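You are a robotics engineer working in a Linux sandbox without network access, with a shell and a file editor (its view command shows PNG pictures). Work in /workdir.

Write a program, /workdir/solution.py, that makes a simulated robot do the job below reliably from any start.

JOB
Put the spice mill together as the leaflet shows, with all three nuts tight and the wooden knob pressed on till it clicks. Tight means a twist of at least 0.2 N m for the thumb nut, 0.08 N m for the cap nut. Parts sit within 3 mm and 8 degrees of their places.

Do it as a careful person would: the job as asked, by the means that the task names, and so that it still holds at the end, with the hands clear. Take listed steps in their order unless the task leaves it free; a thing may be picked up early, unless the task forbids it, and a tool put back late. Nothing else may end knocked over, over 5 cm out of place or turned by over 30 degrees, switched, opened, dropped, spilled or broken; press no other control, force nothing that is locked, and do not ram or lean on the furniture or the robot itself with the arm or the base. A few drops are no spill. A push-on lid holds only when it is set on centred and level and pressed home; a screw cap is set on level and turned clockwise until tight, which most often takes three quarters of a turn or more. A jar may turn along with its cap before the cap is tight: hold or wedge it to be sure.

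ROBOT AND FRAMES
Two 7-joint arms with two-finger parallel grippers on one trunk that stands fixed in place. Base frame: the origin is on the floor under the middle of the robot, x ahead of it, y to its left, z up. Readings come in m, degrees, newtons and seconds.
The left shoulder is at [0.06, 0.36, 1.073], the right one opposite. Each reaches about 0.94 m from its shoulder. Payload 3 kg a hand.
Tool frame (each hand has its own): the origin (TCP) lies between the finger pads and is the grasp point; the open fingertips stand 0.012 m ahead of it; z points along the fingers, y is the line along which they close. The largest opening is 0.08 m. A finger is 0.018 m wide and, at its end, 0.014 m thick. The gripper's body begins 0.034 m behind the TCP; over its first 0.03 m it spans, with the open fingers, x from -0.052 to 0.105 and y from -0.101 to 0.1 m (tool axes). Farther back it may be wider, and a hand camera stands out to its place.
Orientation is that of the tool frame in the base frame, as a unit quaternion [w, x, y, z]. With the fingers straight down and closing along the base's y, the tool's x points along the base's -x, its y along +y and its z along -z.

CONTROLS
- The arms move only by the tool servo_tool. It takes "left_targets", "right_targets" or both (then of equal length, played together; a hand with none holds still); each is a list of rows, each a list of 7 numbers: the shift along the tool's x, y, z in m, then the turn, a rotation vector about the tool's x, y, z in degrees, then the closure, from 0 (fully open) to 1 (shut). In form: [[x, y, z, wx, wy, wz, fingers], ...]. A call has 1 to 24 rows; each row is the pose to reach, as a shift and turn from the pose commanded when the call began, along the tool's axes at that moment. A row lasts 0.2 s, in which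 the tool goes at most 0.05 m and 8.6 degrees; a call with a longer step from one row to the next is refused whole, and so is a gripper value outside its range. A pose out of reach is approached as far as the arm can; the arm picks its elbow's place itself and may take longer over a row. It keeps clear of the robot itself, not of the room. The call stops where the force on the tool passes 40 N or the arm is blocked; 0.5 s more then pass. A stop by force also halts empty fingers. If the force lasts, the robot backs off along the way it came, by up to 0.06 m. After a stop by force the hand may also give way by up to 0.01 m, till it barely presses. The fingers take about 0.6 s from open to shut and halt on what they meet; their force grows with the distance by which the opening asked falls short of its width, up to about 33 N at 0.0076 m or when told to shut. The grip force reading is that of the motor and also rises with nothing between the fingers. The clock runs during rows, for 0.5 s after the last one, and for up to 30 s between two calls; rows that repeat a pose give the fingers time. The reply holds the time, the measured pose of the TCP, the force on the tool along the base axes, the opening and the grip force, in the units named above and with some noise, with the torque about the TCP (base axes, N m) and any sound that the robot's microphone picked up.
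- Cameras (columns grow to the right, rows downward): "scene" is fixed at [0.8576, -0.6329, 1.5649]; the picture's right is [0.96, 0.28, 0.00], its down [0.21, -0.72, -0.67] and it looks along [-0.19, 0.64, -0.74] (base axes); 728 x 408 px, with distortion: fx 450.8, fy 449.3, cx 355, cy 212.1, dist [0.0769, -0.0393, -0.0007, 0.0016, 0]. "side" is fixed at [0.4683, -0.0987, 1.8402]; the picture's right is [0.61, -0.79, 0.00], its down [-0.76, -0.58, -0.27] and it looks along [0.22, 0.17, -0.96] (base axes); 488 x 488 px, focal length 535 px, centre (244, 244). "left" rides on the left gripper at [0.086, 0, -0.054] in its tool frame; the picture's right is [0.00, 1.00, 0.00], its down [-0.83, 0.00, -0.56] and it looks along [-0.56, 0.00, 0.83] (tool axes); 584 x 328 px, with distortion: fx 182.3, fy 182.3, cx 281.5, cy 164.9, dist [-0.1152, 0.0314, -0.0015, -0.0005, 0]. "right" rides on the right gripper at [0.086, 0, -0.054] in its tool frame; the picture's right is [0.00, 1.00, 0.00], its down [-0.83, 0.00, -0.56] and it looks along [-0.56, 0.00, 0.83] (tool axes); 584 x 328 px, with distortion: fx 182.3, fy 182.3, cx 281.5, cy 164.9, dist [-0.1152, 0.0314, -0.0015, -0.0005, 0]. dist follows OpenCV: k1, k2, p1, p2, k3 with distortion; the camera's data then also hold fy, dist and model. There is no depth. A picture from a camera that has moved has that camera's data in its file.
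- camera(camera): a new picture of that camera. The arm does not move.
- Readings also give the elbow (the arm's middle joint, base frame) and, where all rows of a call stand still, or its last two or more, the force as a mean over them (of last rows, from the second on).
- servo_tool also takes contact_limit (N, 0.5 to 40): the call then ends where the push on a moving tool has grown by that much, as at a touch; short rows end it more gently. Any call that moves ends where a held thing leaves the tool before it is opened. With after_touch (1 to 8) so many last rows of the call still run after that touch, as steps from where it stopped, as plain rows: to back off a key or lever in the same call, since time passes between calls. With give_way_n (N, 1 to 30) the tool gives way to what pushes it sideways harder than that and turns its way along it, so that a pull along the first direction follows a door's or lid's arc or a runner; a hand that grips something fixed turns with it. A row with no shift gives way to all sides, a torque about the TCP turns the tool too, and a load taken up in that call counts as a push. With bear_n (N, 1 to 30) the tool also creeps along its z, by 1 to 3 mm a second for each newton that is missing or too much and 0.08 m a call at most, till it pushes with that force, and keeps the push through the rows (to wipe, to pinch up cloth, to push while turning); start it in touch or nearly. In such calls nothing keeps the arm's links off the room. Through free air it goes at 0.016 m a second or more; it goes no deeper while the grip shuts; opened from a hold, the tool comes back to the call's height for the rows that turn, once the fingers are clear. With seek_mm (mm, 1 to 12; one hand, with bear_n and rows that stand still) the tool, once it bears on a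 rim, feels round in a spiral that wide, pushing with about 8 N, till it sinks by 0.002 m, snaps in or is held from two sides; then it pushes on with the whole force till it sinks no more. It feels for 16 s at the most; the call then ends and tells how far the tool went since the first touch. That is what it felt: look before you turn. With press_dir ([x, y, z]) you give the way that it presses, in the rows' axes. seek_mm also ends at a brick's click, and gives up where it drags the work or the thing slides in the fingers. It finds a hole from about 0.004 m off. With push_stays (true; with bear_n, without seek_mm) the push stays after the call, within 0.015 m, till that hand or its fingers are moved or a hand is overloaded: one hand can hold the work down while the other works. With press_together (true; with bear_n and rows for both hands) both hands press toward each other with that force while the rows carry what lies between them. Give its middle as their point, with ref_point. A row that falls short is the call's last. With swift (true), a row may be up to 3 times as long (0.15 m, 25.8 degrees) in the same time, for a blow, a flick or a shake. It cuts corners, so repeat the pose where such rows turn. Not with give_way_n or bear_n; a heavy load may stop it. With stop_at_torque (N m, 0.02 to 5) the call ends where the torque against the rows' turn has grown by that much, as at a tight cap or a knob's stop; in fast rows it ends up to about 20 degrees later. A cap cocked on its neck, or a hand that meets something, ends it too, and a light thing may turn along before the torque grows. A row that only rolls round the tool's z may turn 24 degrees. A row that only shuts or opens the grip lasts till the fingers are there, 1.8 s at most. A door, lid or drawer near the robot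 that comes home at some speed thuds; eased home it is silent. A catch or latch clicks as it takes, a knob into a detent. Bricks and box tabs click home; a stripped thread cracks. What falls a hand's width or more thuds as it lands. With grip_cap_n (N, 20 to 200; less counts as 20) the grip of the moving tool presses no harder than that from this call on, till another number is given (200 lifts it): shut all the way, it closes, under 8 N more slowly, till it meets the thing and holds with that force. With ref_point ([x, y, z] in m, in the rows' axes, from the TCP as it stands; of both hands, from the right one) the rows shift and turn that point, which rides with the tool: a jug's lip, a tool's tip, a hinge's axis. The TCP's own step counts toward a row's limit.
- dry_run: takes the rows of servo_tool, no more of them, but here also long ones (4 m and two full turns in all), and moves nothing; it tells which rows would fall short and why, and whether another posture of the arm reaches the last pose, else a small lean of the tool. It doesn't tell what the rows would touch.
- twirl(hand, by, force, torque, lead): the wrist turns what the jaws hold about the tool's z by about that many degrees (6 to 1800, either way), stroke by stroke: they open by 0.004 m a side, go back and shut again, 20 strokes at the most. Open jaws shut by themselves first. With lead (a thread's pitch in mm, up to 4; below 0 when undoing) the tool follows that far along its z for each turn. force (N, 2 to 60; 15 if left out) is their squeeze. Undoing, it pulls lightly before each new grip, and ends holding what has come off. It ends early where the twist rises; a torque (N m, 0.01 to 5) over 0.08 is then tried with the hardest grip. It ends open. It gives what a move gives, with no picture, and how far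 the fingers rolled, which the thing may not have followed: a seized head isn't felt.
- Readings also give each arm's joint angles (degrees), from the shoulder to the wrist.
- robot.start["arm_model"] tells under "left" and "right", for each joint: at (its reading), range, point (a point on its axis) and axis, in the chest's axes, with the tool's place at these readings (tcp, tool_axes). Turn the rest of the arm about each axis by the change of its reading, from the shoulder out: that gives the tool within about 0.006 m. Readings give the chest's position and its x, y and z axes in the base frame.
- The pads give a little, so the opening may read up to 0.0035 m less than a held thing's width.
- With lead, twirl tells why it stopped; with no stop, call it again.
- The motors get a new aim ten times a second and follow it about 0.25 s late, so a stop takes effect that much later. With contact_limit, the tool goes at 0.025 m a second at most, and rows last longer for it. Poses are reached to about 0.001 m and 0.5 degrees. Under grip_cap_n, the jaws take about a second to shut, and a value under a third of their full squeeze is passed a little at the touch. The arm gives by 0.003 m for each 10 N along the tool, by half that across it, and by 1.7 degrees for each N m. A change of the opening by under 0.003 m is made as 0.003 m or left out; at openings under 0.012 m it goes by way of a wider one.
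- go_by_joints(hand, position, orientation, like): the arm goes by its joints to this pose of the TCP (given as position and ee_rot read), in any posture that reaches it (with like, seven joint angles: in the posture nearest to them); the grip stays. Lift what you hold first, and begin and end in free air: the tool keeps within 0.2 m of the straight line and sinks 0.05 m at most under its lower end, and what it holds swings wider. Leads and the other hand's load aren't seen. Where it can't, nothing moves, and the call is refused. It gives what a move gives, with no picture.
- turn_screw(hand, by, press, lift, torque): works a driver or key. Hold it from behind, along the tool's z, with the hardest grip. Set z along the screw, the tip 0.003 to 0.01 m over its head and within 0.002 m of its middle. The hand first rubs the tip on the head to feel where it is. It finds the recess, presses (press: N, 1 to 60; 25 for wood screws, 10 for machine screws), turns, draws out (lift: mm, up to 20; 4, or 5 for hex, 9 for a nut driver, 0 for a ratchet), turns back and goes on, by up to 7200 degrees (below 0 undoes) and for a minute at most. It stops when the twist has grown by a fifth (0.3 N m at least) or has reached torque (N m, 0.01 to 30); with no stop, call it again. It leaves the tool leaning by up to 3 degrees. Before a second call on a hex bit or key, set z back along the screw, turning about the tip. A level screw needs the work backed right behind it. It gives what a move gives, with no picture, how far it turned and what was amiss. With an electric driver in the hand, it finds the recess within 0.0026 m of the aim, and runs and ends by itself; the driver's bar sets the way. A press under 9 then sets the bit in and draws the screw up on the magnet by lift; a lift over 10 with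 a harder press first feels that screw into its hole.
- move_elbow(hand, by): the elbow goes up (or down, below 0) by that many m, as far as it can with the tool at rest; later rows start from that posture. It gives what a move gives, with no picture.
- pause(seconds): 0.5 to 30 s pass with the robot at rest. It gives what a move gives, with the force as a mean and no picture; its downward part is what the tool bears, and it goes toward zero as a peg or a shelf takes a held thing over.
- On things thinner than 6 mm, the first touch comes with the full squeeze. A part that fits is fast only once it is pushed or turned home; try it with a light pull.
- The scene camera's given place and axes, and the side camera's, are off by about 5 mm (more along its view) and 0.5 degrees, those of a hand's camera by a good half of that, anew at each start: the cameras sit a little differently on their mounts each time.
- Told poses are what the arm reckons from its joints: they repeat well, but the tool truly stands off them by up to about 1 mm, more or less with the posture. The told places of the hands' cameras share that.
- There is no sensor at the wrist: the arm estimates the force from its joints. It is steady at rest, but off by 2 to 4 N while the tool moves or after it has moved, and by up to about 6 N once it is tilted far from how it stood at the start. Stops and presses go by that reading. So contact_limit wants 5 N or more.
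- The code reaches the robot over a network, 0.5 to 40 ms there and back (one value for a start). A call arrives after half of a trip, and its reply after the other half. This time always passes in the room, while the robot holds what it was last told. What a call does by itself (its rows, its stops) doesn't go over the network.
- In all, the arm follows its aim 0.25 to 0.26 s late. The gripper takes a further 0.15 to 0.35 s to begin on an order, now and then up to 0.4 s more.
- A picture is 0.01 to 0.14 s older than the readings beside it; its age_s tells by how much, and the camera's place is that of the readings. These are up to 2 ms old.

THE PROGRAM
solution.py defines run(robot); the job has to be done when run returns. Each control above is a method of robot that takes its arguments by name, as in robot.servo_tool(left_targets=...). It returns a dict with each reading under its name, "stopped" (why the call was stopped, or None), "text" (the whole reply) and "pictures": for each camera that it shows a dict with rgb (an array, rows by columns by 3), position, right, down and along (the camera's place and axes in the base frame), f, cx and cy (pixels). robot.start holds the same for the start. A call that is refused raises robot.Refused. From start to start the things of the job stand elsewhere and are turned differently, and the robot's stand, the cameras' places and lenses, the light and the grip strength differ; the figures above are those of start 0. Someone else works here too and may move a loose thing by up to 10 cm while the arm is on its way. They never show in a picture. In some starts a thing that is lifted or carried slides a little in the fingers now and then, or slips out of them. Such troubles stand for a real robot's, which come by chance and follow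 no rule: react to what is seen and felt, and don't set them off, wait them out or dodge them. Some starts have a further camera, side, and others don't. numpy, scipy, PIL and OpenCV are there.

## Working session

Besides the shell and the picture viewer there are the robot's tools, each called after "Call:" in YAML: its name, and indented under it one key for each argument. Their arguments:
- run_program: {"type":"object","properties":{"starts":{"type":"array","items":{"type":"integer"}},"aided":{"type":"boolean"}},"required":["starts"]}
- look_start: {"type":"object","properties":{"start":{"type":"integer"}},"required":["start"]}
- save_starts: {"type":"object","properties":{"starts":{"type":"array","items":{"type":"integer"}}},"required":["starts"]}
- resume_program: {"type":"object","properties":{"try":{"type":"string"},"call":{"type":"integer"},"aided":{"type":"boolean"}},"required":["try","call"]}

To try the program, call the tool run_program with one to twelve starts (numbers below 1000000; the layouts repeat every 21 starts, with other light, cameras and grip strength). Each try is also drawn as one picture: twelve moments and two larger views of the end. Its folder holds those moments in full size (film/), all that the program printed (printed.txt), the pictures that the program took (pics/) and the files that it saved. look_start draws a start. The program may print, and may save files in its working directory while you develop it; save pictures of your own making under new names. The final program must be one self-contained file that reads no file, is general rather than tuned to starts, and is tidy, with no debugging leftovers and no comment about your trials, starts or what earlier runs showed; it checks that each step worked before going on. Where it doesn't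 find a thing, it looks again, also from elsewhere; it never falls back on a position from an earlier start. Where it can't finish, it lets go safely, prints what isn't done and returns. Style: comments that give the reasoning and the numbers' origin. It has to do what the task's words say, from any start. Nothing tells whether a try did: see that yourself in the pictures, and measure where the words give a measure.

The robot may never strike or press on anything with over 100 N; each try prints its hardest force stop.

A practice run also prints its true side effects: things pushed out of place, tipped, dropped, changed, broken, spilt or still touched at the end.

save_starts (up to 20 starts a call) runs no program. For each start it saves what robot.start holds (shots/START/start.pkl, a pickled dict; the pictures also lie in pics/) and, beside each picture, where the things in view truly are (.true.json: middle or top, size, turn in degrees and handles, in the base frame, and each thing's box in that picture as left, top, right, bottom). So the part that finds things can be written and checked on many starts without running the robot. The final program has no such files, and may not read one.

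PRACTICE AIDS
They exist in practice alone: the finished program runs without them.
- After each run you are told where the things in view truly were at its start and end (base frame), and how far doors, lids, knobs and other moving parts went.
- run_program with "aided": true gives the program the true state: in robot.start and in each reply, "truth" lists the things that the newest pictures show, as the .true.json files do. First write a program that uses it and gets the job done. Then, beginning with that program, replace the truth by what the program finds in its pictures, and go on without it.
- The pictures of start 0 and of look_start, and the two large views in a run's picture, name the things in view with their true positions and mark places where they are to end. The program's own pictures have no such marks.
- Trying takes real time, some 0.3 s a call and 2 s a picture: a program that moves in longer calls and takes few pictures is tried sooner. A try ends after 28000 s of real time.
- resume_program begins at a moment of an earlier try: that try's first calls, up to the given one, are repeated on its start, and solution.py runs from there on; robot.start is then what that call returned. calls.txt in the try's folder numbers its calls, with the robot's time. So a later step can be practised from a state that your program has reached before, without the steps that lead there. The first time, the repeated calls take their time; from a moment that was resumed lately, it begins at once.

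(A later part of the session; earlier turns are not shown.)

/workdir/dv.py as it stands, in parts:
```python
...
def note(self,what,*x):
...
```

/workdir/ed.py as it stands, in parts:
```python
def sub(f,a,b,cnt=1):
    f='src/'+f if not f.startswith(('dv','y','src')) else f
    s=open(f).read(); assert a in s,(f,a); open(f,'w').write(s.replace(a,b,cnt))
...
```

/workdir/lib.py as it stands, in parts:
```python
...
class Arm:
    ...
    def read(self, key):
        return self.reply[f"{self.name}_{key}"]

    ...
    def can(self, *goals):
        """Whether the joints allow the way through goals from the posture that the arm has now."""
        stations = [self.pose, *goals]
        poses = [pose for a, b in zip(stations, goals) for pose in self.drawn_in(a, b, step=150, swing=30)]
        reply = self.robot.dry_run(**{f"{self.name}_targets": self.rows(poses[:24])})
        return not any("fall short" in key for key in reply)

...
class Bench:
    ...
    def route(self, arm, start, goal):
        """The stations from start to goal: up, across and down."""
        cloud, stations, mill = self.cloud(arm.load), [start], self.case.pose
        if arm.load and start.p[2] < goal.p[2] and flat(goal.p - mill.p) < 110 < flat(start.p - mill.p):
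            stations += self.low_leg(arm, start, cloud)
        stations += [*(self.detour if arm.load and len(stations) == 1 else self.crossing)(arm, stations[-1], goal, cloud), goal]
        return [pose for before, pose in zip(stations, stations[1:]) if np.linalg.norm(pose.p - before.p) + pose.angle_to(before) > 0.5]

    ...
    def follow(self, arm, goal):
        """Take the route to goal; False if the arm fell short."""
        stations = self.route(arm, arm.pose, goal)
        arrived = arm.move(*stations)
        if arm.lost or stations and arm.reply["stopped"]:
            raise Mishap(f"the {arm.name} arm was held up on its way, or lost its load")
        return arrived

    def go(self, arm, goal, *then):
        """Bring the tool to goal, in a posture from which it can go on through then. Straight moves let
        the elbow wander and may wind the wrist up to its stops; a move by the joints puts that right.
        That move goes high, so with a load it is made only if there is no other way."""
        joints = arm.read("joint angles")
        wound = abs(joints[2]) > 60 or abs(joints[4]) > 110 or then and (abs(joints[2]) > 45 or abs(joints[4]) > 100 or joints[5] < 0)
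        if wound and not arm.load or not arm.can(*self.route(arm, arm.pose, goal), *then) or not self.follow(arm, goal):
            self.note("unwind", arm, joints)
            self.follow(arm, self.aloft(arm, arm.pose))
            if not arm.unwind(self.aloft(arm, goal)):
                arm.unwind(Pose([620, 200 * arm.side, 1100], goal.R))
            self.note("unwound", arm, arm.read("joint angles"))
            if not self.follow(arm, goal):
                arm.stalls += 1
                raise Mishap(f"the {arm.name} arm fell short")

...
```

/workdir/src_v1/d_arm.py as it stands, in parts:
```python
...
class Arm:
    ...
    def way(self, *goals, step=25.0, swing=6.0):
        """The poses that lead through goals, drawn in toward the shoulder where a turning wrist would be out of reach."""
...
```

```bash
cd /workdir && for f in $(grep -l "left arm fell short" runs/*/log.txt | tail -4); do echo "== $f"; grep -n -B14 -A12 "left arm fell short" $f | head -40 | cut -c1-300; done
```

```text
== runs/044_start229/log.txt
25-DONE bring the case within reach t=123
26-    truth case [757.  89. 740.] tilt 0 | in case [0. 0. 0.] 0
27-plan drawer at [676.8 232.8 740. ] yaw -88.8 lean 0.0: left cost 4.1 tilt 35->35 wind 1->29 goal [699.6  58.  754. ] yaw -60.6 lean 0.0 t=123
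28-  #26 confirm drawer moved [-0.1  0. ] 0.3 lean 0 q 0.69
29-  #27 confirm drawer moved [0.3 0.7] -0.3 lean 0 q 0.58
30-  #28 confirm drawer moved [ 0.3 -0.7] -0.1 lean 0 q 0.65
31-  grasped t=134 p=[673.5 232.5 770.3] F=[ 1.2  0.5 -0.7] Mz=0.20 w=59.6 g=38.0   59
32-  !! left <genexpr><play<<genexpr><move<follow<go t=140 p=[657.4 157.4 975.9] F=[ 0.   2.3 -1.2] Mz=0.11 w=59.6 g=37.9  {'left hand out of reach, approached as far as the arm can': 'row 4 (row 4: joint 5, 6 at its end (1 is at the shoulder); short by 0.02 m and 3.0 degrees)'} [60.2, 39.7, -49.5, 
33-  unwind t=140 p=[657.4 157.4 975.9] F=[ 0.   2.3 -1.2] Mz=0.11 w=59.6 g=37.9  {'left hand out of reach, approached as far as the arm can': 'row 4 (row 4: joint 5, 6 at its end (1 is at the shoulder); short by 0.02 m and 3.0 degrees)'} [16.4, 39.2, -10.9, 106.4, -124.8, -0.7, -43.6]
34-  !! left <genexpr><play<<genexpr><move<follow<go t=140 p=[657.2 157.4 976.9] F=[ 0.4  2.2 -1.4] Mz=0.17 w=59.6 g=38.0  {'left hand out of reach, approached as far as the arm can': 'row 1 (row 1: joint 5, 6 at its end (1 is at the shoulder); short by 0.022 m and 0.0 degrees)'} [60.2, 39.7, -49.5,
35-  REFUSED it found no way there; nothing moved
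36-  REFUSED it found no way there; nothing moved
37-  unwound t=140 p=[657.2 157.4 976.9] F=[ 0.4  2.2 -1.4] Mz=0.17 w=59.6 g=38.0  {'left hand out of reach, approached as far as the arm can': 'row 1 (row 1: joint 5, 6 at its end (1 is at the shoulder); short by 0.022 m and 0.0 degrees)'} [60.2, 39.7, -49.5, 89.1, -163.8, -33.0, 25.9]
38-  !! left <genexpr><play<<genexpr><move<follow<go t=141 p=[655.7 153.5 976.2] F=[ 0.8  2.4 -1.5] Mz=0.27 w=59.6 g=38.1  {'left hand out of reach, approached as far as the arm can': 'row 1 (row 1: joint 5, 6 at its end (1 is at the shoulder); short by 0.02 m and 3.0 degrees)'} [61.3, 39.8, -50.1, 
39:MISHAP Mishap('the left arm fell short') ["t=141 p=[655.7 153.5 976.2] F=[ 0.8  2.4 -1.5] Mz=0.27 w=59.6 g=38.1  {'left hand out of reach, approached as far as the arm can': 'row 1 (row 1: joint 5, 6 at its end (1 is at the shoulder); short by 0.02 m and 3.0 degrees)'}"]
40-    truth drawer [658.5 153.7 945. ] tilt 1 | in case [-104.3  -54.8  205. ] -18
41:setback: the left arm fell short
42-  unwind t=152 p=[673.3 233.4 820.6] F=[ 0.7  1.  -2.5] Mz=0.27 w=65.6 g=0.0   [26.7, 39.1, -20.9, 102.5, -140.5, -7.4, -22.5]
43-  unwound t=158 p=[ 609.6  430.  1090.2] F=[ 2.2  0.9 -1. ] Mz=0.07 w=65.6 g=0.0   [-11.4, 0.2, 4.2, 115.4, 0.0, 64.3, -116.9]
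44-#35 survey t=192 cpu=24 {}
45-  found case 0.76 [757.3  88.7 740. ] yaw -60.8 lean 0.0[err 0.4 0d tilt 0]
46-  found hopper 0.62 [937.9 330.8 740. ] yaw 0.0 lean 0.0[err 2.1 0d tilt 0]
47-  found holder 0.88 [829.4 223.4 740. ] yaw 92.1 lean 0.0[err 1.5 0d tilt 0]
48-  found shaft 0.57 [829.5 223.2 747. ] yaw 92.3 lean 0.0[err 1.3 0d tilt 0]
49-  found drawer 0.63 [676.3 234.1 740. ] yaw -89.7 lean 0.2[err 1.7 -1d tilt 0]
50-  found bridge 0.84 [ 830.4 -116.4  740. ] yaw 82.4 lean 0.0[err 0.6 -1d tilt 0]
51-  found crank 0.75 [638.4 -54.9 740. ] yaw -83.8 lean 0.0[err 0.7 0d tilt 0]
52-  found spacer 0.90 [ 762.4 -181.3  740. ] yaw 0.0 lean 0.0[err 0.5 0d tilt 0]
53-  found ring 0.68 [690.4 318.2 740. ] yaw -0.1 lean 0.0[err 1.4 3d tilt 0]
--
411-  insert t=1538 p=[779.7  44.1 923.8] F=[0.2 0.6 0.1] Mz=0.21 w=25.3 g=37.8  the force on the tool changed by as much as was a  second thumb nut 14.66 [-0.92 -2.54  0.  ] 0
412-  insert t=1542 p=[780.9  44.  923.6] F=[-0.2  0.8 -0.4] Mz=0.12 w=25.3 g=38.7  the force on the tool changed by as much as was a  second thumb nut 14.46 [-0.  -2.7  0. ] 0
413-  insert t=1547 p=[782.2  44.1 923.6] F=[0.8 1.3 0.5] Mz=0.08 w=25.3 g=37.6  the force on the tool changed by as much as was a  second thumb nut 14.46 [ 0.92 -2.54  0.  ] 0
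414-  insert t=1553 p=[782.3  44.6 923.8] F=[ 0.5  1.3 -1.5] Mz=0.27 w=25.3 g=37.7  the force on the tool changed by as much as was a  second thumb nut 14.66 [ 1.74 -2.07  0.  ] 0
415-  insert t=1558 p=[782.8  45.6 923.7] F=[ 1.3  0.6 -0.5] Mz=0.17 w=25.3 g=37.9  the force on the tool changed by as much as was a  second thumb nut 14.56 [ 2.34 -1.35  0.  ] 0
416-  insert t=1562 p=[783.7  46.2 923.6] F=[ 0.4  1.1 -0.6] Mz=0.18 w=25.3 g=37.9  the force on the tool changed by as much as was a  second thumb nut 14.46 [ 2.66 -0.47  0.  ] 0
417-  insert t=1568 p=[783.5  47.1 923.8] F=[0.5 0.3 0.4] Mz=0.14 w=25.3 g=38.4  the force on the tool changed by as much as was a  second thumb nut 14.66 [2.66 0.47 0.  ] 0
418-MISHAP Mishap('the second thumb nut does not go onto its place') ['t=1568 p=[783.3  47.  925.6] F=[ 0.5  0.2 -1.8] Mz=0.16 w=25.3 g=37.8  ']
419-    truth thumb nut [732. 133. 896.] tilt 0 | in case [-50.6  -0.5 156. ] 4
420-    truth second thumb nut [782.  46. 904.] tilt 0 | in case [ 49.7   1.  164. ] 66
== runs/048_start1006/log.txt
25-DONE bring the case within reach t=122
26-    truth case [759.  87. 740.] tilt 0 | in case [0. 0. 0.] 0
27-plan drawer at [676.4 230.8 740. ] yaw -89.2 lean 0.0: left cost 4.1 tilt 35->35 wind 1->29 goal [701.2  54.  754. ] yaw -61.4 lean 0.0 t=122
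28-  #26 confirm drawer moved [ 0.3 -0. ] 0.2 lean 0 q 0.70
29-  #27 confirm drawer moved [ 0.1 -0.3] -0.1 lean 0 q 0.72
30-  #28 confirm drawer moved [-0.1 -0.3] 0.2 lean 0 q 0.74
31-  grasped t=131 p=[672.5 230.  770.4] F=[ 0.8 -2.2  1.8] Mz=0.14 w=59.7 g=20.4   59
32-  !! left <genexpr><play<<genexpr><move<follow<go t=136 p=[657.7 157.2 973.8] F=[ 0.9 -2.2  0.2] Mz=0.11 w=59.7 g=19.7  {'left hand out of reach, approached as far as the arm can': 'row 4 (row 4: joint 5, 6 at its end (1 is at the shoulder); short by 0.023 m and 3.0 degrees)'} [59.6, 39.5, -48.6,
33-  unwind t=136 p=[657.7 157.2 973.8] F=[ 0.9 -2.2  0.2] Mz=0.11 w=59.7 g=19.7  {'left hand out of reach, approached as far as the arm can': 'row 4 (row 4: joint 5, 6 at its end (1 is at the shoulder); short by 0.023 m and 3.0 degrees)'} [16.1, 39.0, -10.4, 107.0, -122.7, -0.2, -46.0]
34-  !! left <genexpr><play<<genexpr><move<follow<go t=137 p=[657.7 157.4 975.8] F=[ 0.7 -2.5  0.3] Mz=0.06 w=59.7 g=20.1  {'left hand out of reach, approached as far as the arm can': 'row 1 (row 1: joint 5, 6 at its end (1 is at the shoulder); short by 0.023 m and 0.0 degrees)'} [59.6, 39.4, -48.7,
35-  REFUSED it found no way there; nothing moved
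36-  REFUSED it found no way there; nothing moved
37-  unwound t=137 p=[657.7 157.4 975.8] F=[ 0.7 -2.5  0.3] Mz=0.06 w=59.7 g=20.1  {'left hand out of reach, approached as far as the arm can': 'row 1 (row 1: joint 5, 6 at its end (1 is at the shoulder); short by 0.023 m and 0.0 degrees)'} [59.6, 39.4, -48.7, 89.1, -164.1, -32.7, 25.3]
38-  !! left <genexpr><play<<genexpr><move<follow<go t=138 p=[656.1 153.3 975.6] F=[ 1.9 -2.7  0. ] Mz=0.14 w=59.7 g=19.4  {'left hand out of reach, approached as far as the arm can': 'row 1 (row 1: joint 5, 6 at its end (1 is at the shoulder); short by 0.02 m and 3.0 degrees)'} [60.1, 39.6, -49.0, 
39:MISHAP Mishap('the left arm fell short') ["t=138 p=[656.1 153.3 975.6] F=[ 1.9 -2.7  0. ] Mz=0.14 w=59.7 g=19.4  {'left hand out of reach, approached as far as the arm can': 'row 1 (row 1: joint 5, 6 at its end (1 is at the shoulder); short by 0.02 m and 3.0 degrees)'}"]
40-    truth drawer [661.5 155.7 945. ] tilt 1 | in case [-107.3  -52.   205. ] -18
41:setback: the left arm fell short
42-  unwind t=149 p=[672.6 230.2 820. ] F=[ 0.7 -1.9  1.4] Mz=0.02 w=65.8 g=0.1   [29.4, 39.8, -23.8, 102.4, -138.0, -8.5, -23.4]
43-  unwound t=156 p=[ 609.7  429.9 1090.4] F=[ 1.2 -0.5 -0.3] Mz=-0.01 w=65.8 g=0.1   [-8.7, 0.3, 1.5, 115.3, 0.0, 64.4, -117.2]
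44-#35 survey t=190 cpu=21 {}
45-  found case 0.79 [759.1  86.9 740. ] yaw -61.2 lean 0.0[err 0.1 -0d tilt 0]
46-  found hopper 0.66 [938.9 327.8 740. ] yaw 0.0 lean 0.0[err 1.3 0d tilt 0]
47-  found holder 0.91 [829.7 220.7 740. ] yaw 91.9 lean 0.0[err 1.3 -0d tilt 0]
48-  found shaft 0.60 [829.6 220.3 747. ] yaw 92.0 lean 0.0[err 1.7 0d tilt 0]
49-  found drawer 0.73 [677.1 230.3 740. ] yaw -88.7 lean 0.2[err 1.5 0d tilt 0]
50-  found bridge 0.85 [ 829.6 -116.   740. ] yaw 82.6 lean 0.0[err 0.4 -0d tilt 0]
51-  found crank 0.76 [638.  -54.5 740. ] yaw -83.7 lean 0.0[err 0.7 0d tilt 0]
52-  found spacer 0.90 [ 761.7 -181.   740. ] yaw 0.0 lean 0.0[err 0.3 0d tilt 0]
53-  found ring 0.71 [691.2 316.  740. ] yaw -1.5 lean 0.0[err 1.1 2d tilt 0]
== runs/053_start1024/log.txt
24-DONE bring the case within reach t=122
25-    truth case [754.  71. 740.] tilt 0 | in case [0. 0. 0.] 0
26-plan drawer at [678.4 269.8 740. ] yaw -119.9 lean 0.0: left cost 6.8 tilt 35->35 wind -30->29 goal [695.9  39.3 754. ] yaw -61.3 lean 0.0 t=122
27-  #26 confirm drawer moved [-0.4 -1.8] 0.4 lean 0 q 0.82
28-  #27 confirm drawer moved [-0.1 -0.1] -0.2 lean 0 q 0.77
29-  #28 confirm drawer moved [-0.1  0.8] -0.2 lean 0 q 0.68
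30-  grasped t=133 p=[674.  270.8 770. ] F=[3.8 0.4 1.2] Mz=0.00 w=59.7 g=25.1   59
31-  !! left <genexpr><play<<genexpr><move<follow<go t=139 p=[643.9 106.5 974.9] F=[-0.7  3.1 -0.9] Mz=-0.13 w=59.7 g=25.5  {'left hand out of reach, approached as far as the arm can': 'row 7 (row 7: joint 5, 6 at its end (1 is at the shoulder); short by 0.009 m and 2.0 degrees)'} [64.2, 40.5, -49.3
32-  unwind t=139 p=[643.9 106.5 974.9] F=[-0.7  3.1 -0.9] Mz=-0.13 w=59.7 g=25.5  {'left hand out of reach, approached as far as the arm can': 'row 7 (row 7: joint 5, 6 at its end (1 is at the shoulder); short by 0.009 m and 2.0 degrees)'} [-22.8, 47.1, 22.9, 100.8, -140.4, -8.6, -78.4]
33-  !! left <genexpr><play<<genexpr><move<follow<go t=139 p=[644.  107.3 976.1] F=[-0.4  3.4 -1.3] Mz=-0.16 w=59.7 g=25.0  {'left hand out of reach, approached as far as the arm can': 'row 1 (row 1: joint 5, 6 at its end (1 is at the shoulder); short by 0.022 m and 0.0 degrees)'} [64.2, 40.4, -49.4
34-  REFUSED it found no way there; nothing moved
35-  REFUSED it found no way there; nothing moved
36-  unwound t=139 p=[644.  107.3 976.1] F=[-0.4  3.4 -1.3] Mz=-0.16 w=59.7 g=25.0  {'left hand out of reach, approached as far as the arm can': 'row 1 (row 1: joint 5, 6 at its end (1 is at the shoulder); short by 0.022 m and 0.0 degrees)'} [64.2, 40.4, -49.4, 88.0, -162.6, -33.0, 24.4]
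37-  !! left <genexpr><play<<genexpr><move<follow<go t=140 p=[642.6 105.  975.9] F=[-0.8  3.8 -1.6] Mz=-0.15 w=59.7 g=24.9  {'left hand out of reach, approached as far as the arm can': 'row 1 (row 1: joint 5, 6 at its end (1 is at the shoulder); short by 0.021 m and 4.0 degrees)'} [65.2, 40.6, -50.1
38:MISHAP Mishap('the left arm fell short') ["t=140 p=[642.6 105.  975.9] F=[-0.8  3.8 -1.6] Mz=-0.15 w=59.7 g=24.9  {'left hand out of reach, approached as far as the arm can': 'row 1 (row 1: joint 5, 6 at its end (1 is at the shoulder); short by 0.021 m and 4.0 degrees)'}"]
39-    truth drawer [647.2 104.6 946. ] tilt 1 | in case [-81.1 -77.1 206. ] -22
40:setback: the left arm fell short
41-  unwind t=151 p=[674.  270.6 818.6] F=[2.7 1.8 0.2] Mz=-0.15 w=65.7 g=0.0   [-22.2, 43.6, 21.5, 102.8, -135.5, -10.4, -81.8]
42-  unwound t=159 p=[ 609.4  430.  1090.1] F=[ 2.6  1.3 -2.1] Mz=0.06 w=65.7 g=0.1   [-9.7, 0.1, 2.5, 115.6, -0.1, 64.0, -117.3]
43-#35 survey t=192 cpu=21 {}
44-  found case 0.82 [753.9  71.6 740. ] yaw -60.9 lean 0.0[err 0.6 0d tilt 0]
45-  found hopper 0.76 [860.2 391.5 740. ] yaw 0.0 lean 0.0[err 1.5 0d tilt 0]
46-  found holder 0.92 [849.4 224.9 740. ] yaw 1.8 lean 0.0[err 0.9 1d tilt 0]
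47-  found shaft 0.58 [848.7 224.9 747. ] yaw 1.5 lean 0.0[err 1.0 0d tilt 0]
48-  found drawer 0.73 [678.3 269.4 740. ] yaw -119.4 lean 0.1[err 1.1 -0d tilt 0]
49-  found bridge 0.87 [ 847.  -148.4  740. ] yaw 96.4 lean 0.0[err 1.2 -1d tilt 0]
50-  found crank 0.77 [590.4 -77.6 740. ] yaw -75.7 lean 0.0[err 1.5 0d tilt 0]
51-  found spacer 0.88 [ 713.  -151.2  740. ] yaw 0.0 lean 0.0[err 1.0 0d tilt 0]
52-  found ring 0.69 [681.4 373.1 740. ] yaw -5.7 lean 0.0[err 1.3 -2d tilt 0]
== runs/053_start1027/log.txt
24-DONE bring the case within reach t=121
25-    truth case [760.  90. 740.] tilt 0 | in case [0. 0. 0.] 0
26-plan drawer at [676.1 232.1 740. ] yaw -88.9 lean 0.0: left cost 4.1 tilt 35->35 wind 1->30 goal [702.1  58.  754. ] yaw -60.2 lean 0.0 t=121
27-  #26 confirm drawer moved [-0.2 -0. ] 0.1 lean 0 q 0.64
28-  #27 confirm drawer moved [0.2 0.1] -0.4 lean 0 q 0.74
29-  #28 confirm drawer moved [ 0.1 -0.6] 0.2 lean 0 q 0.67
30-  grasped t=132 p=[671.6 231.2 769.7] F=[-0.4 -0.1  1.1] Mz=0.05 w=59.7 g=23.0   59
31-  !! left <genexpr><play<<genexpr><move<follow<go t=137 p=[657.6 158.6 974.4] F=[1.1 1.4 0.8] Mz=-0.20 w=59.7 g=23.1  {'left hand out of reach, approached as far as the arm can': 'row 4 (row 4: joint 5, 6 at its end (1 is at the shoulder); short by 0.023 m and 3.0 degrees)'} [59.6, 39.7, -49.0, 8
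32-  unwind t=137 p=[657.6 158.6 974.4] F=[1.1 1.4 0.8] Mz=-0.20 w=59.7 g=23.1  {'left hand out of reach, approached as far as the arm can': 'row 4 (row 4: joint 5, 6 at its end (1 is at the shoulder); short by 0.023 m and 3.0 degrees)'} [17.1, 39.1, -11.5, 106.8, -123.8, -0.4, -44.6]
33-  !! left <genexpr><play<<genexpr><move<follow<go t=138 p=[657.8 159.2 976.5] F=[ 0.4  0.7 -0.2] Mz=-0.17 w=59.7 g=23.2  {'left hand out of reach, approached as far as the arm can': 'row 1 (row 1: joint 5, 6 at its end (1 is at the shoulder); short by 0.023 m and 0.0 degrees)'} [59.6, 39.5, -49.0
34-  REFUSED it found no way there; nothing moved
35-  REFUSED it found no way there; nothing moved
36-  unwound t=138 p=[657.8 159.2 976.5] F=[ 0.4  0.7 -0.2] Mz=-0.17 w=59.7 g=23.2  {'left hand out of reach, approached as far as the arm can': 'row 1 (row 1: joint 5, 6 at its end (1 is at the shoulder); short by 0.023 m and 0.0 degrees)'} [59.6, 39.5, -49.0, 89.0, -163.9, -33.1, 25.5]
37-  !! left <genexpr><play<<genexpr><move<follow<go t=139 p=[655.8 155.6 976. ] F=[1.1 1.1 0.3] Mz=-0.17 w=59.7 g=23.2  {'left hand out of reach, approached as far as the arm can': 'row 1 (row 1: joint 5, 6 at its end (1 is at the shoulder); short by 0.02 m and 3.0 degrees)'} [60.8, 39.7, -49.8, 89
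38:MISHAP Mishap('the left arm fell short') ["t=139 p=[655.8 155.6 976. ] F=[1.1 1.1 0.3] Mz=-0.17 w=59.7 g=23.2  {'left hand out of reach, approached as far as the arm can': 'row 1 (row 1: joint 5, 6 at its end (1 is at the shoulder); short by 0.02 m and 3.0 degrees)'}"]
39-    truth drawer [661.6 156.2 946. ] tilt 1 | in case [-106.5  -52.1  206. ] -18
40:setback: the left arm fell short
41-  unwind t=150 p=[671.4 231.6 819.3] F=[ 0.5 -0.1 -0.7] Mz=-0.32 w=65.6 g=0.1   [28.9, 39.5, -22.8, 102.6, -140.7, -7.6, -21.4]
42-  unwound t=156 p=[ 610.2  430.8 1090.3] F=[ 1.6  1.1 -1.2] Mz=-0.16 w=65.6 g=0.2   [-7.2, 0.3, -0.1, 115.3, -0.1, 64.2, -117.4]
43-#35 survey t=191 cpu=20 {}
44-  found case 0.82 [760.   90.2 740. ] yaw -60.3 lean 0.0[err 0.3 -0d tilt 0]
45-  found hopper 0.68 [938.1 330.  740. ] yaw 0.0 lean 0.0[err 1.3 0d tilt 0]
46-  found holder 0.94 [829.7 222.5 740. ] yaw 2.1 lean 0.0[err 0.6 0d tilt 0]
47-  found shaft 0.60 [829.4 221.9 747. ] yaw 2.2 lean 0.0[err 0.6 0d tilt 0]
48-  found drawer 0.72 [676.5 231.6 740. ] yaw -88.9 lean 0.2[err 0.5 0d tilt 0]
49-  found bridge 0.89 [ 829.5 -115.9  740. ] yaw 82.5 lean 0.0[err 0.5 -0d tilt 0]
50-  found crank 0.78 [637.9 -54.4 740. ] yaw -83.8 lean 0.0[err 0.7 0d tilt 0]
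51-  found spacer 0.91 [ 761.8 -181.1  740. ] yaw 0.0 lean 0.0[err 0.2 0d tilt 0]
52-  found ring 0.78 [690.7 317.5 740. ] yaw 57.5 lean 0.0[err 0.6 0d tilt 0]
```

```bash
cd /workdir && for s in 1045 1048 1052; do echo "== $s"; cat runs/056_start$s/printed.txt | head -8;  grep -n "go_by_joints\|pause" runs/056_start$s/calls.txt | head -12 | cut -c1-200; done; head -5 runs/056_start1045/calls.txt | cut -c1-200; cat y9.py; cat y1.py
```

```text
== 1045
setback: the left arm fell short
setback: the drawer does not go into its slot
setback: the cone is not where it was
setback: the left arm was held up on its way, or lost its load
setback: the bush was held up or lost
setback: the thumb nut was held up or lost
the spice mill is put together
123:123 165.2 s pause
132:132 181.2 s go_by_joints
255:255 350.2 s pause
287:287 383.4 s go_by_joints
312:312 427.9 s go_by_joints
320:320 468.2 s go_by_joints
353:353 515.0 s go_by_joints
398:398 574.6 s pause
404:404 584.8 s go_by_joints
449:449 631.6 s go_by_joints
533:533 736.6 s pause
590:590 795.2 s go_by_joints
== 1048
setback: the left arm fell short
setback: the right arm was held up on its way, or lost its load
the spice mill is put together
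107:107 144.6 s pause
116:116 161.1 s go_by_joints
203:203 305.8 s go_by_joints
205:205 309.8 s go_by_joints
592:592 1152.2 s pause
825:825 1693.7 s go_by_joints
883:883 1778.2 s pause
== 1052
setback: the left arm fell short
setback: the ring was held up or lost
setback: the fingers did not get down to the hopper
the spice mill is put together
160:160 206.3 s pause
169:169 223.9 s go_by_joints
262:262 344.5 s go_by_joints
274:274 356.9 s pause
324:324 416.6 s go_by_joints
328:328 427.1 s go_by_joints
333:333 443.7 s go_by_joints
377:377 499.8 s pause
588:588 746.2 s go_by_joints
892:892 1721.7 s pause
1 1.2 s servo_tool
2 1.2 s dry_run
3 3.8 s servo_tool
4 3.8 s dry_run
5 9.1 s servo_tool

def run(robot):
    AIDED[0]='truth' in robot.start; job=Job(robot)
    for step in list(job.steps())[:NSTEPS]:
        if not job.attempt(*step[1:]): break
        job.note("done",step)
    job.finish(); builtins.print('mishaps', open('log.txt').read().count('MISHAP'))
NSTEPS=2

main=run
import os
START=int(os.getcwd().split('start')[-1]) if 'start' in os.getcwd() else -1
def run(robot):
    AIDED[0]='truth' in robot.start
    print('cwd',os.getcwd())
    try: main(robot)
    except Exception: print(traceback.format_exc())
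    builtins.print(open('log.txt').read().splitlines()[-1][:300], '| mishaps', open('log.txt').read().count('MISHAP'))
```

```bash
cd /workdir && for d in 053_start1024 053_start1027 048_start1006 044_start229; do echo "== $d"; awk '/MISHAP/{m=1} m{print} /DONE slide/{exit}' runs/$d/log.txt | grep -v "found\|confirm" | cut -c1-210 | head -22; done; echo; grep -h "^plan drawer" runs/04[4-9]*/log.txt runs/05*/log.txt | awk '{print}' | sed 's/goal.*//' | sort | uniq | head -50
```

```text
== 053_start1024
MISHAP Mishap('the left arm fell short') ["t=140 p=[642.6 105.  975.9] F=[-0.8  3.8 -1.6] Mz=-0.15 w=59.7 g=24.9  {'left hand out of reach, approached as far as the arm can': 'row 1 (row 1: joint 5, 6 at its en
    truth drawer [647.2 104.6 946. ] tilt 1 | in case [-81.1 -77.1 206. ] -22
setback: the left arm fell short
  unwind t=151 p=[674.  270.6 818.6] F=[2.7 1.8 0.2] Mz=-0.15 w=65.7 g=0.0   [-22.2, 43.6, 21.5, 102.8, -135.5, -10.4, -81.8]
  unwound t=159 p=[ 609.4  430.  1090.1] F=[ 2.6  1.3 -2.1] Mz=0.06 w=65.7 g=0.1   [-9.7, 0.1, 2.5, 115.6, -0.1, 64.0, -117.3]
#35 survey t=192 cpu=21 {}
  #51 examined drawer 0.73 [677.9 268.5 740. ] yaw -119.1 lean 0.0[err [ 1.  -0.5  0.5] tilt 0]
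plan drawer at [677.9 268.5 740. ] yaw -119.1 lean 0.0: left cost 19.0 tilt 35->35 wind -29->29 goal [696.2  39.6 754. ] yaw -60.9 lean 0.0 t=216
  unwind t=237 p=[658.3 207.3 819.2] F=[ 0.5  4.6 -1.2] Mz=-0.14 w=74.7 g=0.0   [23.2, 35.9, -7.8, 130.9, 2.3, -24.5, -173.5]
  unwound t=244 p=[ 674.   270.6 1070.4] F=[1.9 1.7 1. ] Mz=-0.08 w=74.7 g=0.1   [-75.9, 15.5, 84.2, 129.2, -3.9, 17.1, -202.4]
  grasped t=252 p=[673.4 270.3 770.3] F=[2.2 2.4 1.5] Mz=-0.03 w=59.7 g=25.0   59
  #60 sight drawer moved [ 0.7 -1.   0. ] 0.5 q 0.81 | slid [ 0.8 -1.   0.4] q 0.81 w=59.7
  case [ 1.05 -1.36  0.  ] -0.4 0.96
  slide t=266 p=[642.1  10.2 785.4] F=[-1.4  1.7  2. ] Mz=-0.12 w=59.7 g=24.9   drawer True 0 0
  slid t=270 p=[692.5  37.5 784.4] F=[-1.5  3.7  1.3] Mz=0.04 w=59.7 g=24.8   drawer [  0.11 -13.85   0.1 ]
DONE slide the drawer in t=273
== 053_start1027
MISHAP Mishap('the left arm fell short') ["t=139 p=[655.8 155.6 976. ] F=[1.1 1.1 0.3] Mz=-0.17 w=59.7 g=23.2  {'left hand out of reach, approached as far as the arm can': 'row 1 (row 1: joint 5, 6 at its end (
    truth drawer [661.6 156.2 946. ] tilt 1 | in case [-106.5  -52.1  206. ] -18
setback: the left arm fell short
  unwind t=150 p=[671.4 231.6 819.3] F=[ 0.5 -0.1 -0.7] Mz=-0.32 w=65.6 g=0.1   [28.9, 39.5, -22.8, 102.6, -140.7, -7.6, -21.4]
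  unwound t=156 p=[ 610.2  430.8 1090.3] F=[ 1.6  1.1 -1.2] Mz=-0.16 w=65.6 g=0.2   [-7.2, 0.3, -0.1, 115.3, -0.1, 64.2, -117.4]
#35 survey t=191 cpu=20 {}
  #51 examined drawer 0.76 [676.5 231.4 740. ] yaw -88.8 lean 0.0[err [ 0.2 -0.   0.5] tilt 0]
plan drawer at [676.5 231.4 740. ] yaw -88.8 lean 0.0: right cost 4.6 tilt 45->45 wind 1->30 goal [702.6  57.5 754. ] yaw -60.3 lean 0.0 t=213
  grasped t=249 p=[672.  231.4 769.9] F=[-3.5  2.3 -0.2] Mz=-0.08 w=59.7 g=22.7   59
  #58 sight drawer moved [0.  0.9 0. ] -0.3 q 0.74 | slid [0.1 0.9 1. ] q 0.82 w=59.7
  case [ 0.36 -0.06  0.  ] -0.01 0.99
  slide t=260 p=[648.4  25.5 784.5] F=[-5.3  0.3  1.6] Mz=-0.04 w=59.7 g=22.9   drawer True 0 0
  slid t=264 p=[699.2  54.1 783.8] F=[-5.5 -1.   0.4] Mz=-0.23 w=59.7 g=23.4   drawer [  0.61 -13.98  -0.15]
DONE slide the drawer in t=267
== 048_start1006
MISHAP Mishap('the left arm fell short') ["t=138 p=[656.1 153.3 975.6] F=[ 1.9 -2.7  0. ] Mz=0.14 w=59.7 g=19.4  {'left hand out of reach, approached as far as the arm can': 'row 1 (row 1: joint 5, 6 at its end
    truth drawer [661.5 155.7 945. ] tilt 1 | in case [-107.3  -52.   205. ] -18
setback: the left arm fell short
  unwind t=149 p=[672.6 230.2 820. ] F=[ 0.7 -1.9  1.4] Mz=0.02 w=65.8 g=0.1   [29.4, 39.8, -23.8, 102.4, -138.0, -8.5, -23.4]
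  unwound t=156 p=[ 609.7  429.9 1090.4] F=[ 1.2 -0.5 -0.3] Mz=-0.01 w=65.8 g=0.1   [-8.7, 0.3, 1.5, 115.3, 0.0, 64.4, -117.2]
#35 survey t=190 cpu=21 {}
  #51 examined drawer 0.77 [677.1 229.7 740. ] yaw -88.7 lean 0.0[err [-0.1 -1.6  0.5] tilt 0]
plan drawer at [677.1 229.7 740. ] yaw -88.7 lean 0.0: right cost 4.5 tilt 45->45 wind 1->29 goal [701.2  55.2 754. ] yaw -61.2 lean 0.0 t=210
  grasped t=247 p=[673.9 231.7 769.9] F=[ 1.  -0.4 -2.2] Mz=0.12 w=59.7 g=19.7   59
  #58 sight drawer moved [0.3 0.3 0. ] -0.2 q 0.71 | slid [-0.5  0.1  0.9] q 0.80 w=59.7
  case [0.4  0.38 0.  ] 0.02 0.93
  slide t=260 p=[647.8  25.4 784.7] F=[ 0.7  0.7 -3.3] Mz=0.00 w=59.7 g=20.1   drawer True 0 0
  slid t=264 p=[698.   53.1 783.8] F=[ 0.4  0.  -3.7] Mz=0.12 w=59.7 g=19.4   drawer [  0.09 -14.21  -0.11]
DONE slide the drawer in t=268
== 044_start229
MISHAP Mishap('the left arm fell short') ["t=141 p=[655.7 153.5 976.2] F=[ 0.8  2.4 -1.5] Mz=0.27 w=59.6 g=38.1  {'left hand out of reach, approached as far as the arm can': 'row 1 (row 1: joint 5, 6 at its end
    truth drawer [658.5 153.7 945. ] tilt 1 | in case [-104.3  -54.8  205. ] -18
setback: the left arm fell short
  unwind t=152 p=[673.3 233.4 820.6] F=[ 0.7  1.  -2.5] Mz=0.27 w=65.6 g=0.0   [26.7, 39.1, -20.9, 102.5, -140.5, -7.4, -22.5]
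  unwound t=158 p=[ 609.6  430.  1090.2] F=[ 2.2  0.9 -1. ] Mz=0.07 w=65.6 g=0.0   [-11.4, 0.2, 4.2, 115.4, 0.0, 64.3, -116.9]
#35 survey t=192 cpu=24 {}
  #51 examined drawer 0.73 [676.  233.8 740. ] yaw -89.4 lean 0.0[err [-0.2  1.1  0.5] tilt 0]
plan drawer at [676.  233.8 740. ] yaw -89.4 lean 0.0: right cost 4.8 tilt 45->45 wind 1->29 goal [699.7  56.6 754. ] yaw -60.8 lean 0.0 t=212
  grasped t=241 p=[674.6 232.4 769.9] F=[-0.6 -1.3 -0.5] Mz=0.03 w=59.6 g=37.8   59
  #58 sight drawer moved [-0.2 -0.8  0. ] 1.1 q 0.72 | slid [-0.7 -0.7  1.1] q 0.76 w=59.6
  case [1.62 0.33 0.  ] -0.14 0.75
  slide t=254 p=[648.   27.5 784.1] F=[-2.4 -1.6  3.7] Mz=-0.03 w=59.6 g=38.0   drawer True 0 0
  slid t=258 p=[697.   55.7 783.8] F=[-3.1 -2.1  3.8] Mz=-0.02 w=59.6 g=37.3   drawer [ -0.15 -15.4   -0.13]
DONE slide the drawer in t=262

plan drawer at [594.7 220.3 740. ] yaw -96.2 lean 0.0: right cost 2.3 tilt 45->45 wind -6->-8 
plan drawer at [597.6 247.5 740. ] yaw -98.5 lean 0.0: right cost 2.6 tilt 45->45 wind -8->12 
plan drawer at [598.7 108.5 740. ] yaw -104.6 lean 0.0: right cost 2.5 tilt 45->45 wind -15->-15 
plan drawer at [600.6   9.3 740. ] yaw -89.2 lean 0.0: left cost 2.4 tilt 35->35 wind 1->29 
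plan drawer at [603.4 231.8 740. ] yaw -84.7 lean 0.0: right cost 2.0 tilt 45->45 wind 5->0 
plan drawer at [604.8 221.5 740. ] yaw -60.0 lean 0.0: right cost 2.3 tilt 45->45 wind 30->-2 
plan drawer at [605.5 175.8 740. ] yaw -60.3 lean 0.0: left cost 2.7 tilt 35->35 wind 30->30 
plan drawer at [616.8 172.9 740. ] yaw -117.4 lean 0.0: right cost 0.9 tilt 20->20 wind -27->33 
plan drawer at [618.2 202.5 740. ] yaw -81.7 lean 0.0: right cost 2.0 tilt 45->45 wind 8->12 
plan drawer at [620.2 163.2 740. ] yaw -100.1 lean 0.0: right cost 0.6 tilt 20->20 wind -10->30 
plan drawer at [620.3 162.9 740. ] yaw -99.9 lean 0.0: right cost 0.6 tilt 20->20 wind -10->30 
plan drawer at [620.7 278.6 740. ] yaw -67.9 lean 0.0: left cost 3.4 tilt 35->35 wind 22->28 
plan drawer at [621.5 268.  740. ] yaw -75.3 lean 0.0: left cost 2.0 tilt 0->0 wind 15->-25 
plan drawer at [622.  254.4 740. ] yaw -97.4 lean 0.0: right cost 3.1 tilt 45->45 wind -7->-25 
plan drawer at [622.4 253.4 740. ] yaw -97.3 lean 0.0: right cost 3.0 tilt 45->45 wind -7->-25 
plan drawer at [627.7 230.3 740. ] yaw -89.9 lean 0.0: right cost 2.3 tilt 45->45 wind 0->-12 
plan drawer at [633.7 218.5 740. ] yaw -84.9 lean 0.0: right cost 1.9 tilt 45->45 wind 5->1 
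plan drawer at [634.2 217.7 740. ] yaw -85.0 lean 0.0: right cost 1.9 tilt 45->45 wind 5->0 
plan drawer at [634.3 218.4 740. ] yaw -85.1 lean 0.0: right cost 1.9 tilt 45->45 wind 5->1 
plan drawer at [636.1   7.2 741.6] yaw -60.4 lean 10.1: None
plan drawer at [636.1   7.2 741.6] yaw -60.4 lean 10.1: left cost 2.0 tilt 45->35 wind 30->30 
plan drawer at [649.3 285.7 740. ] yaw -107.7 lean 0.0: left cost 7.1 tilt 35->35 wind -18->-3 
plan drawer at [652.  250.9 740. ] yaw -93.1 lean 0.0: left cost 4.9 tilt 35->35 wind -3->57 
plan drawer at [661.3 238.1 740. ] yaw -88.1 lean 0.0: right cost 2.4 tilt 45->45 wind 2->-15 
plan drawer at [661.8 239.5 740. ] yaw -88.0 lean 0.0: right cost 2.5 tilt 45->45 wind 2->-15 
plan drawer at [662.  239.3 740. ] yaw -88.2 lean 0.0: right cost 2.5 tilt 45->45 wind 2->-14 
plan drawer at [667.  143.6 742.8] yaw -116.0 lean 10.8: None
plan drawer at [667.  143.6 742.8] yaw -116.0 lean 10.8: right cost 1.4 tilt 31->20 wind -26->-26 
plan drawer at [676.  232.6 740. ] yaw -89.0 lean 0.0: left cost 4.1 tilt 35->35 wind 1->29 
plan drawer at [676.  233.8 740. ] yaw -89.4 lean 0.0: right cost 4.8 tilt 45->45 wind 1->29 
plan drawer at [676.1 232.1 740. ] yaw -88.9 lean 0.0: left cost 4.1 tilt 35->35 wind 1->30 
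plan drawer at [676.4 230.8 740. ] yaw -89.2 lean 0.0: left cost 4.1 tilt 35->35 wind 1->29 
plan drawer at [676.5 231.4 740. ] yaw -88.8 lean 0.0: right cost 4.6 tilt 45->45 wind 1->30 
plan drawer at [676.8 232.8 740. ] yaw -88.8 lean 0.0: left cost 4.1 tilt 35->35 wind 1->29 
plan drawer at [677.  266.6 740. ] yaw -119.7 lean 0.0: left cost 19.1 tilt 35->35 wind -30->30 
plan drawer at [677.1 229.7 740. ] yaw -88.7 lean 0.0: right cost 4.5 tilt 45->45 wind 1->29 
plan drawer at [677.6 268.  740. ] yaw -120.2 lean 0.0: left cost 6.8 tilt 35->35 wind -30->30 
plan drawer at [677.8 268.2 740. ] yaw -120.1 lean 0.0: left cost 6.8 tilt 35->35 wind -30->30 
plan drawer at [677.9 268.5 740. ] yaw -119.1 lean 0.0: left cost 19.0 tilt 35->35 wind -29->29 
plan drawer at [678.4 269.8 740. ] yaw -119.9 lean 0.0: left cost 6.8 tilt 35->35 wind -30->29 
plan drawer at [681.8 215.  740. ] yaw -78.2 lean 0.0: left cost 2.8 tilt 35->35 wind 12->28 
plan drawer at [681.9 215.4 740. ] yaw -78.2 lean 0.0: left cost 2.8 tilt 35->35 wind 12->28 
plan drawer at [686.5 212.7 740. ] yaw -80.7 lean 0.0: right cost 2.1 tilt 45->45 wind 9->12 
plan drawer at [686.6 212.3 740. ] yaw -80.9 lean 0.0: right cost 2.3 tilt 45->45 wind 9->12 
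plan drawer at [687.2 211.8 740. ] yaw -80.8 lean 0.0: right cost 2.8 tilt 45->45 wind 9->12 
plan drawer at [687.2 212.8 740. ] yaw -80.9 lean 0.0: right cost 2.0 tilt 45->45 wind 9->12 
plan drawer at [694.5 -67.5 740. ] yaw -115.8 lean 0.0: right cost 2.6 tilt 45->45 wind -26->-26 
```

```bash
cd /workdir && cat > e_.py <<'E'
from ed import *
sub('g_bench.py','''        if wound and not arm.load or not arm.can(*self.route(arm, arm.pose, goal), *then) or not self.follow(arm, goal):
            self.note("unwind", arm, joints)
''','''        arrived = (arm.load or not wound) and arm.can(*self.route(arm, arm.pose, goal), *then) and self.follow(arm, goal)
        # The forearm may also have rolled over on the way.
        if not arrived or then and not arm.load and abs(arm.read("joint angles")[4]) > 110:
            self.note("unwind", arm, joints, arrived, arm.read("joint angles"))
''')
E
python3 e_.py && ./mk.sh && cat lib.py dv.py y9.py > solution.py
```

```text
(no output)
```

Call:
run_program:
  starts: [380,394,397]
  aided: true

```text
start 380: the program ran to its end; ended at 129 s after 107 calls; force stops 0; side effects: none; picture: runs/057_start380/film.png
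truly, at the start (base frame, m): mill case middle [0.784, 0.086, 0.82], turned -116.0 degrees; spice drawer middle [0.65, 0.25, 0.761], turned -97.0 degrees; mill shaft middle [0.797, 0.249, 0.813], turned -100.0 degrees; cone burr middle [0.765, 0.325, 0.752], turned -93.0 degrees; ring burr middle [0.611, 0.336, 0.75], turned -82.0 degrees; brass hopper middle [0.85, 0.395, 0.761], turned -74.0 degrees; iron bridge middle [0.836, -0.162, 0.745], turned -103.0 degrees; bronze bush middle [0.816, -0.058, 0.75], turned -84.0 degrees; spacer ring middle [0.675, -0.166, 0.746], turned -114.0 degrees; crank arm middle [0.604, -0.069, 0.753], turned -61.0 degrees; thumb nut middle [0.711, -0.24, 0.748], turned -96.0 degrees; thumb nut middle [0.738, -0.306, 0.748], turned -114.0 degrees; cap nut middle [0.905, -0.232, 0.751], turned -96.0 degrees; wooden knob middle [0.616, -0.157, 0.757], turned -61.0 degrees; shaft holder middle [0.797, 0.249, 0.753], turned -100.0 degrees
truly, at the end (base frame, m): mill case middle [0.784, 0.086, 0.82], turned -116.0 degrees; spice drawer middle [0.749, 0.101, 0.775], turned -115.0 degrees; mill shaft middle [0.797, 0.249, 0.813], turned -100.0 degrees; cone burr middle [0.765, 0.325, 0.752], turned -93.0 degrees; ring burr middle [0.611, 0.336, 0.75], turned -82.0 degrees; brass hopper middle [0.85, 0.395, 0.761], turned -74.0 degrees; iron bridge middle [0.836, -0.162, 0.745], turned -103.0 degrees; bronze bush middle [0.816, -0.058, 0.75], turned -84.0 degrees; spacer ring middle [0.675, -0.166, 0.746], turned -114.0 degrees; crank arm middle [0.604, -0.069, 0.753], turned -61.0 degrees; thumb nut middle [0.711, -0.24, 0.748], turned -96.0 degrees; thumb nut middle [0.738, -0.306, 0.748], turned -114.0 degrees; cap nut middle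 [0.905, -0.232, 0.751], turned -96.0 degrees; wooden knob middle [0.616, -0.157, 0.757], turned -61.0 degrees; shaft holder middle [0.797, 0.249, 0.753], turned -100.0 degrees; star knob middle [0.67, 0.695, 0.751], turned -90.0 degrees
mishaps 0

start 394: the program ran to its end; ended at 375 s after 278 calls; force stops 0; side effects: none; picture: runs/057_start394/film.png
truly, at the start (base frame, m): mill case middle [0.79, 0.061, 0.82], turned -60.0 degrees; spice drawer middle [0.703, 0.255, 0.761], turned -120.0 degrees; mill shaft middle [0.849, 0.224, 0.813], turned -89.0 degrees; cone burr middle [0.759, 0.364, 0.752], turned -101.0 degrees; ring burr middle [0.682, 0.372, 0.75], turned -124.0 degrees; brass hopper middle [0.86, 0.39, 0.761], turned -82.0 degrees; iron bridge middle [0.848, -0.149, 0.745], turned -83.0 degrees; bronze bush middle [0.679, -0.092, 0.75], turned -62.0 degrees; spacer ring middle [0.714, -0.151, 0.746], turned -99.0 degrees; crank arm middle [0.602, -0.118, 0.753], turned -76.0 degrees; thumb nut middle [0.713, -0.269, 0.748], turned -113.0 degrees; thumb nut middle [0.781, -0.218, 0.748], turned -71.0 degrees; cap nut middle [0.896, -0.272, 0.751], turned -60.0 degrees; wooden knob middle [0.659, -0.159, 0.757], turned -102.0 degrees; shaft holder middle [0.849, 0.224, 0.753], turned -89.0 degrees; mill leaflet middle [1.008, 0.069, 0.873], turned -93.0 degrees
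truly, at the end (base frame, m): mill case middle [0.753, 0.074, 0.82], turned -60.0 degrees; spice drawer middle [0.722, 0.056, 0.775], turned -61.0 degrees; mill shaft middle [0.849, 0.224, 0.813], turned -89.0 degrees; cone burr middle [0.759, 0.364, 0.752], turned -101.0 degrees; ring burr middle [0.682, 0.372, 0.75], turned -124.0 degrees; brass hopper middle [0.86, 0.39, 0.761], turned -82.0 degrees; iron bridge middle [0.848, -0.149, 0.745], turned -83.0 degrees; bronze bush middle [0.679, -0.092, 0.75], turned -62.0 degrees; spacer ring middle [0.714, -0.151, 0.746], turned -99.0 degrees; crank arm middle [0.602, -0.118, 0.753], turned -76.0 degrees; thumb nut middle [0.713, -0.269, 0.748], turned -113.0 degrees; thumb nut middle [0.781, -0.218, 0.748], turned -71.0 degrees; cap nut middle [0.896, -0.272, 0.751], turned -60.0 degrees; wooden knob middle [0.659, -0.159, 0.757], turned -102.0 degrees; star knob middle [0.67, 0.695, 0.751], turned -90.0 degrees
mishaps 2

start 397: the program ran to its end; ended at 167 s after 128 calls; force stops 0; side effects: none; picture: runs/057_start397/film.png
truly, at the start (base frame, m): mill case middle [0.793, 0.077, 0.82], turned -60.0 degrees; spice drawer middle [0.705, 0.232, 0.761], turned -89.0 degrees; mill shaft middle [0.83, 0.222, 0.813], turned -88.0 degrees; cone burr middle [0.793, 0.285, 0.752], turned -82.0 degrees; ring burr middle [0.691, 0.317, 0.75], turned -123.0 degrees; brass hopper middle [0.939, 0.329, 0.761], turned -64.0 degrees; iron bridge middle [0.83, -0.116, 0.745], turned -97.0 degrees; bronze bush middle [0.732, -0.053, 0.75], turned -96.0 degrees; spacer ring middle [0.762, -0.181, 0.746], turned -89.0 degrees; crank arm middle [0.643, -0.096, 0.753], turned -84.0 degrees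; thumb nut middle [0.713, -0.108, 0.748], turned -84.0 degrees; thumb nut middle [0.765, -0.266, 0.748], turned -62.0 degrees; cap nut middle [0.78, -0.317, 0.751], turned -113.0 degrees; wooden knob middle [0.591, -0.236, 0.757], turned -66.0 degrees
truly, at the end (base frame, m): mill case middle [0.758, 0.089, 0.82], turned -61.0 degrees; spice drawer middle [0.726, 0.071, 0.775], turned -61.0 degrees; mill shaft middle [0.83, 0.222, 0.813], turned -88.0 degrees; cone burr middle [0.793, 0.285, 0.752], turned -82.0 degrees; ring burr middle [0.691, 0.317, 0.75], turned -123.0 degrees; brass hopper middle [0.939, 0.329, 0.761], turned -64.0 degrees; iron bridge middle [0.83, -0.116, 0.745], turned -97.0 degrees; bronze bush middle [0.732, -0.053, 0.75], turned -96.0 degrees; spacer ring middle [0.762, -0.181, 0.746], turned -89.0 degrees; crank arm middle [0.643, -0.096, 0.753], turned -84.0 degrees; thumb nut middle [0.713, -0.108, 0.748], turned -84.0 degrees; thumb nut middle [0.765, -0.266, 0.748], turned -62.0 degrees; cap nut middle [0.78, -0.317, 0.751], turned -113.0 degrees; wooden knob middle [0.591, -0.236, 0.757], turned -66.0 degrees; star knob middle [0.67, 0.695, 0.751], turned -90.0 degrees
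mishaps 0
```

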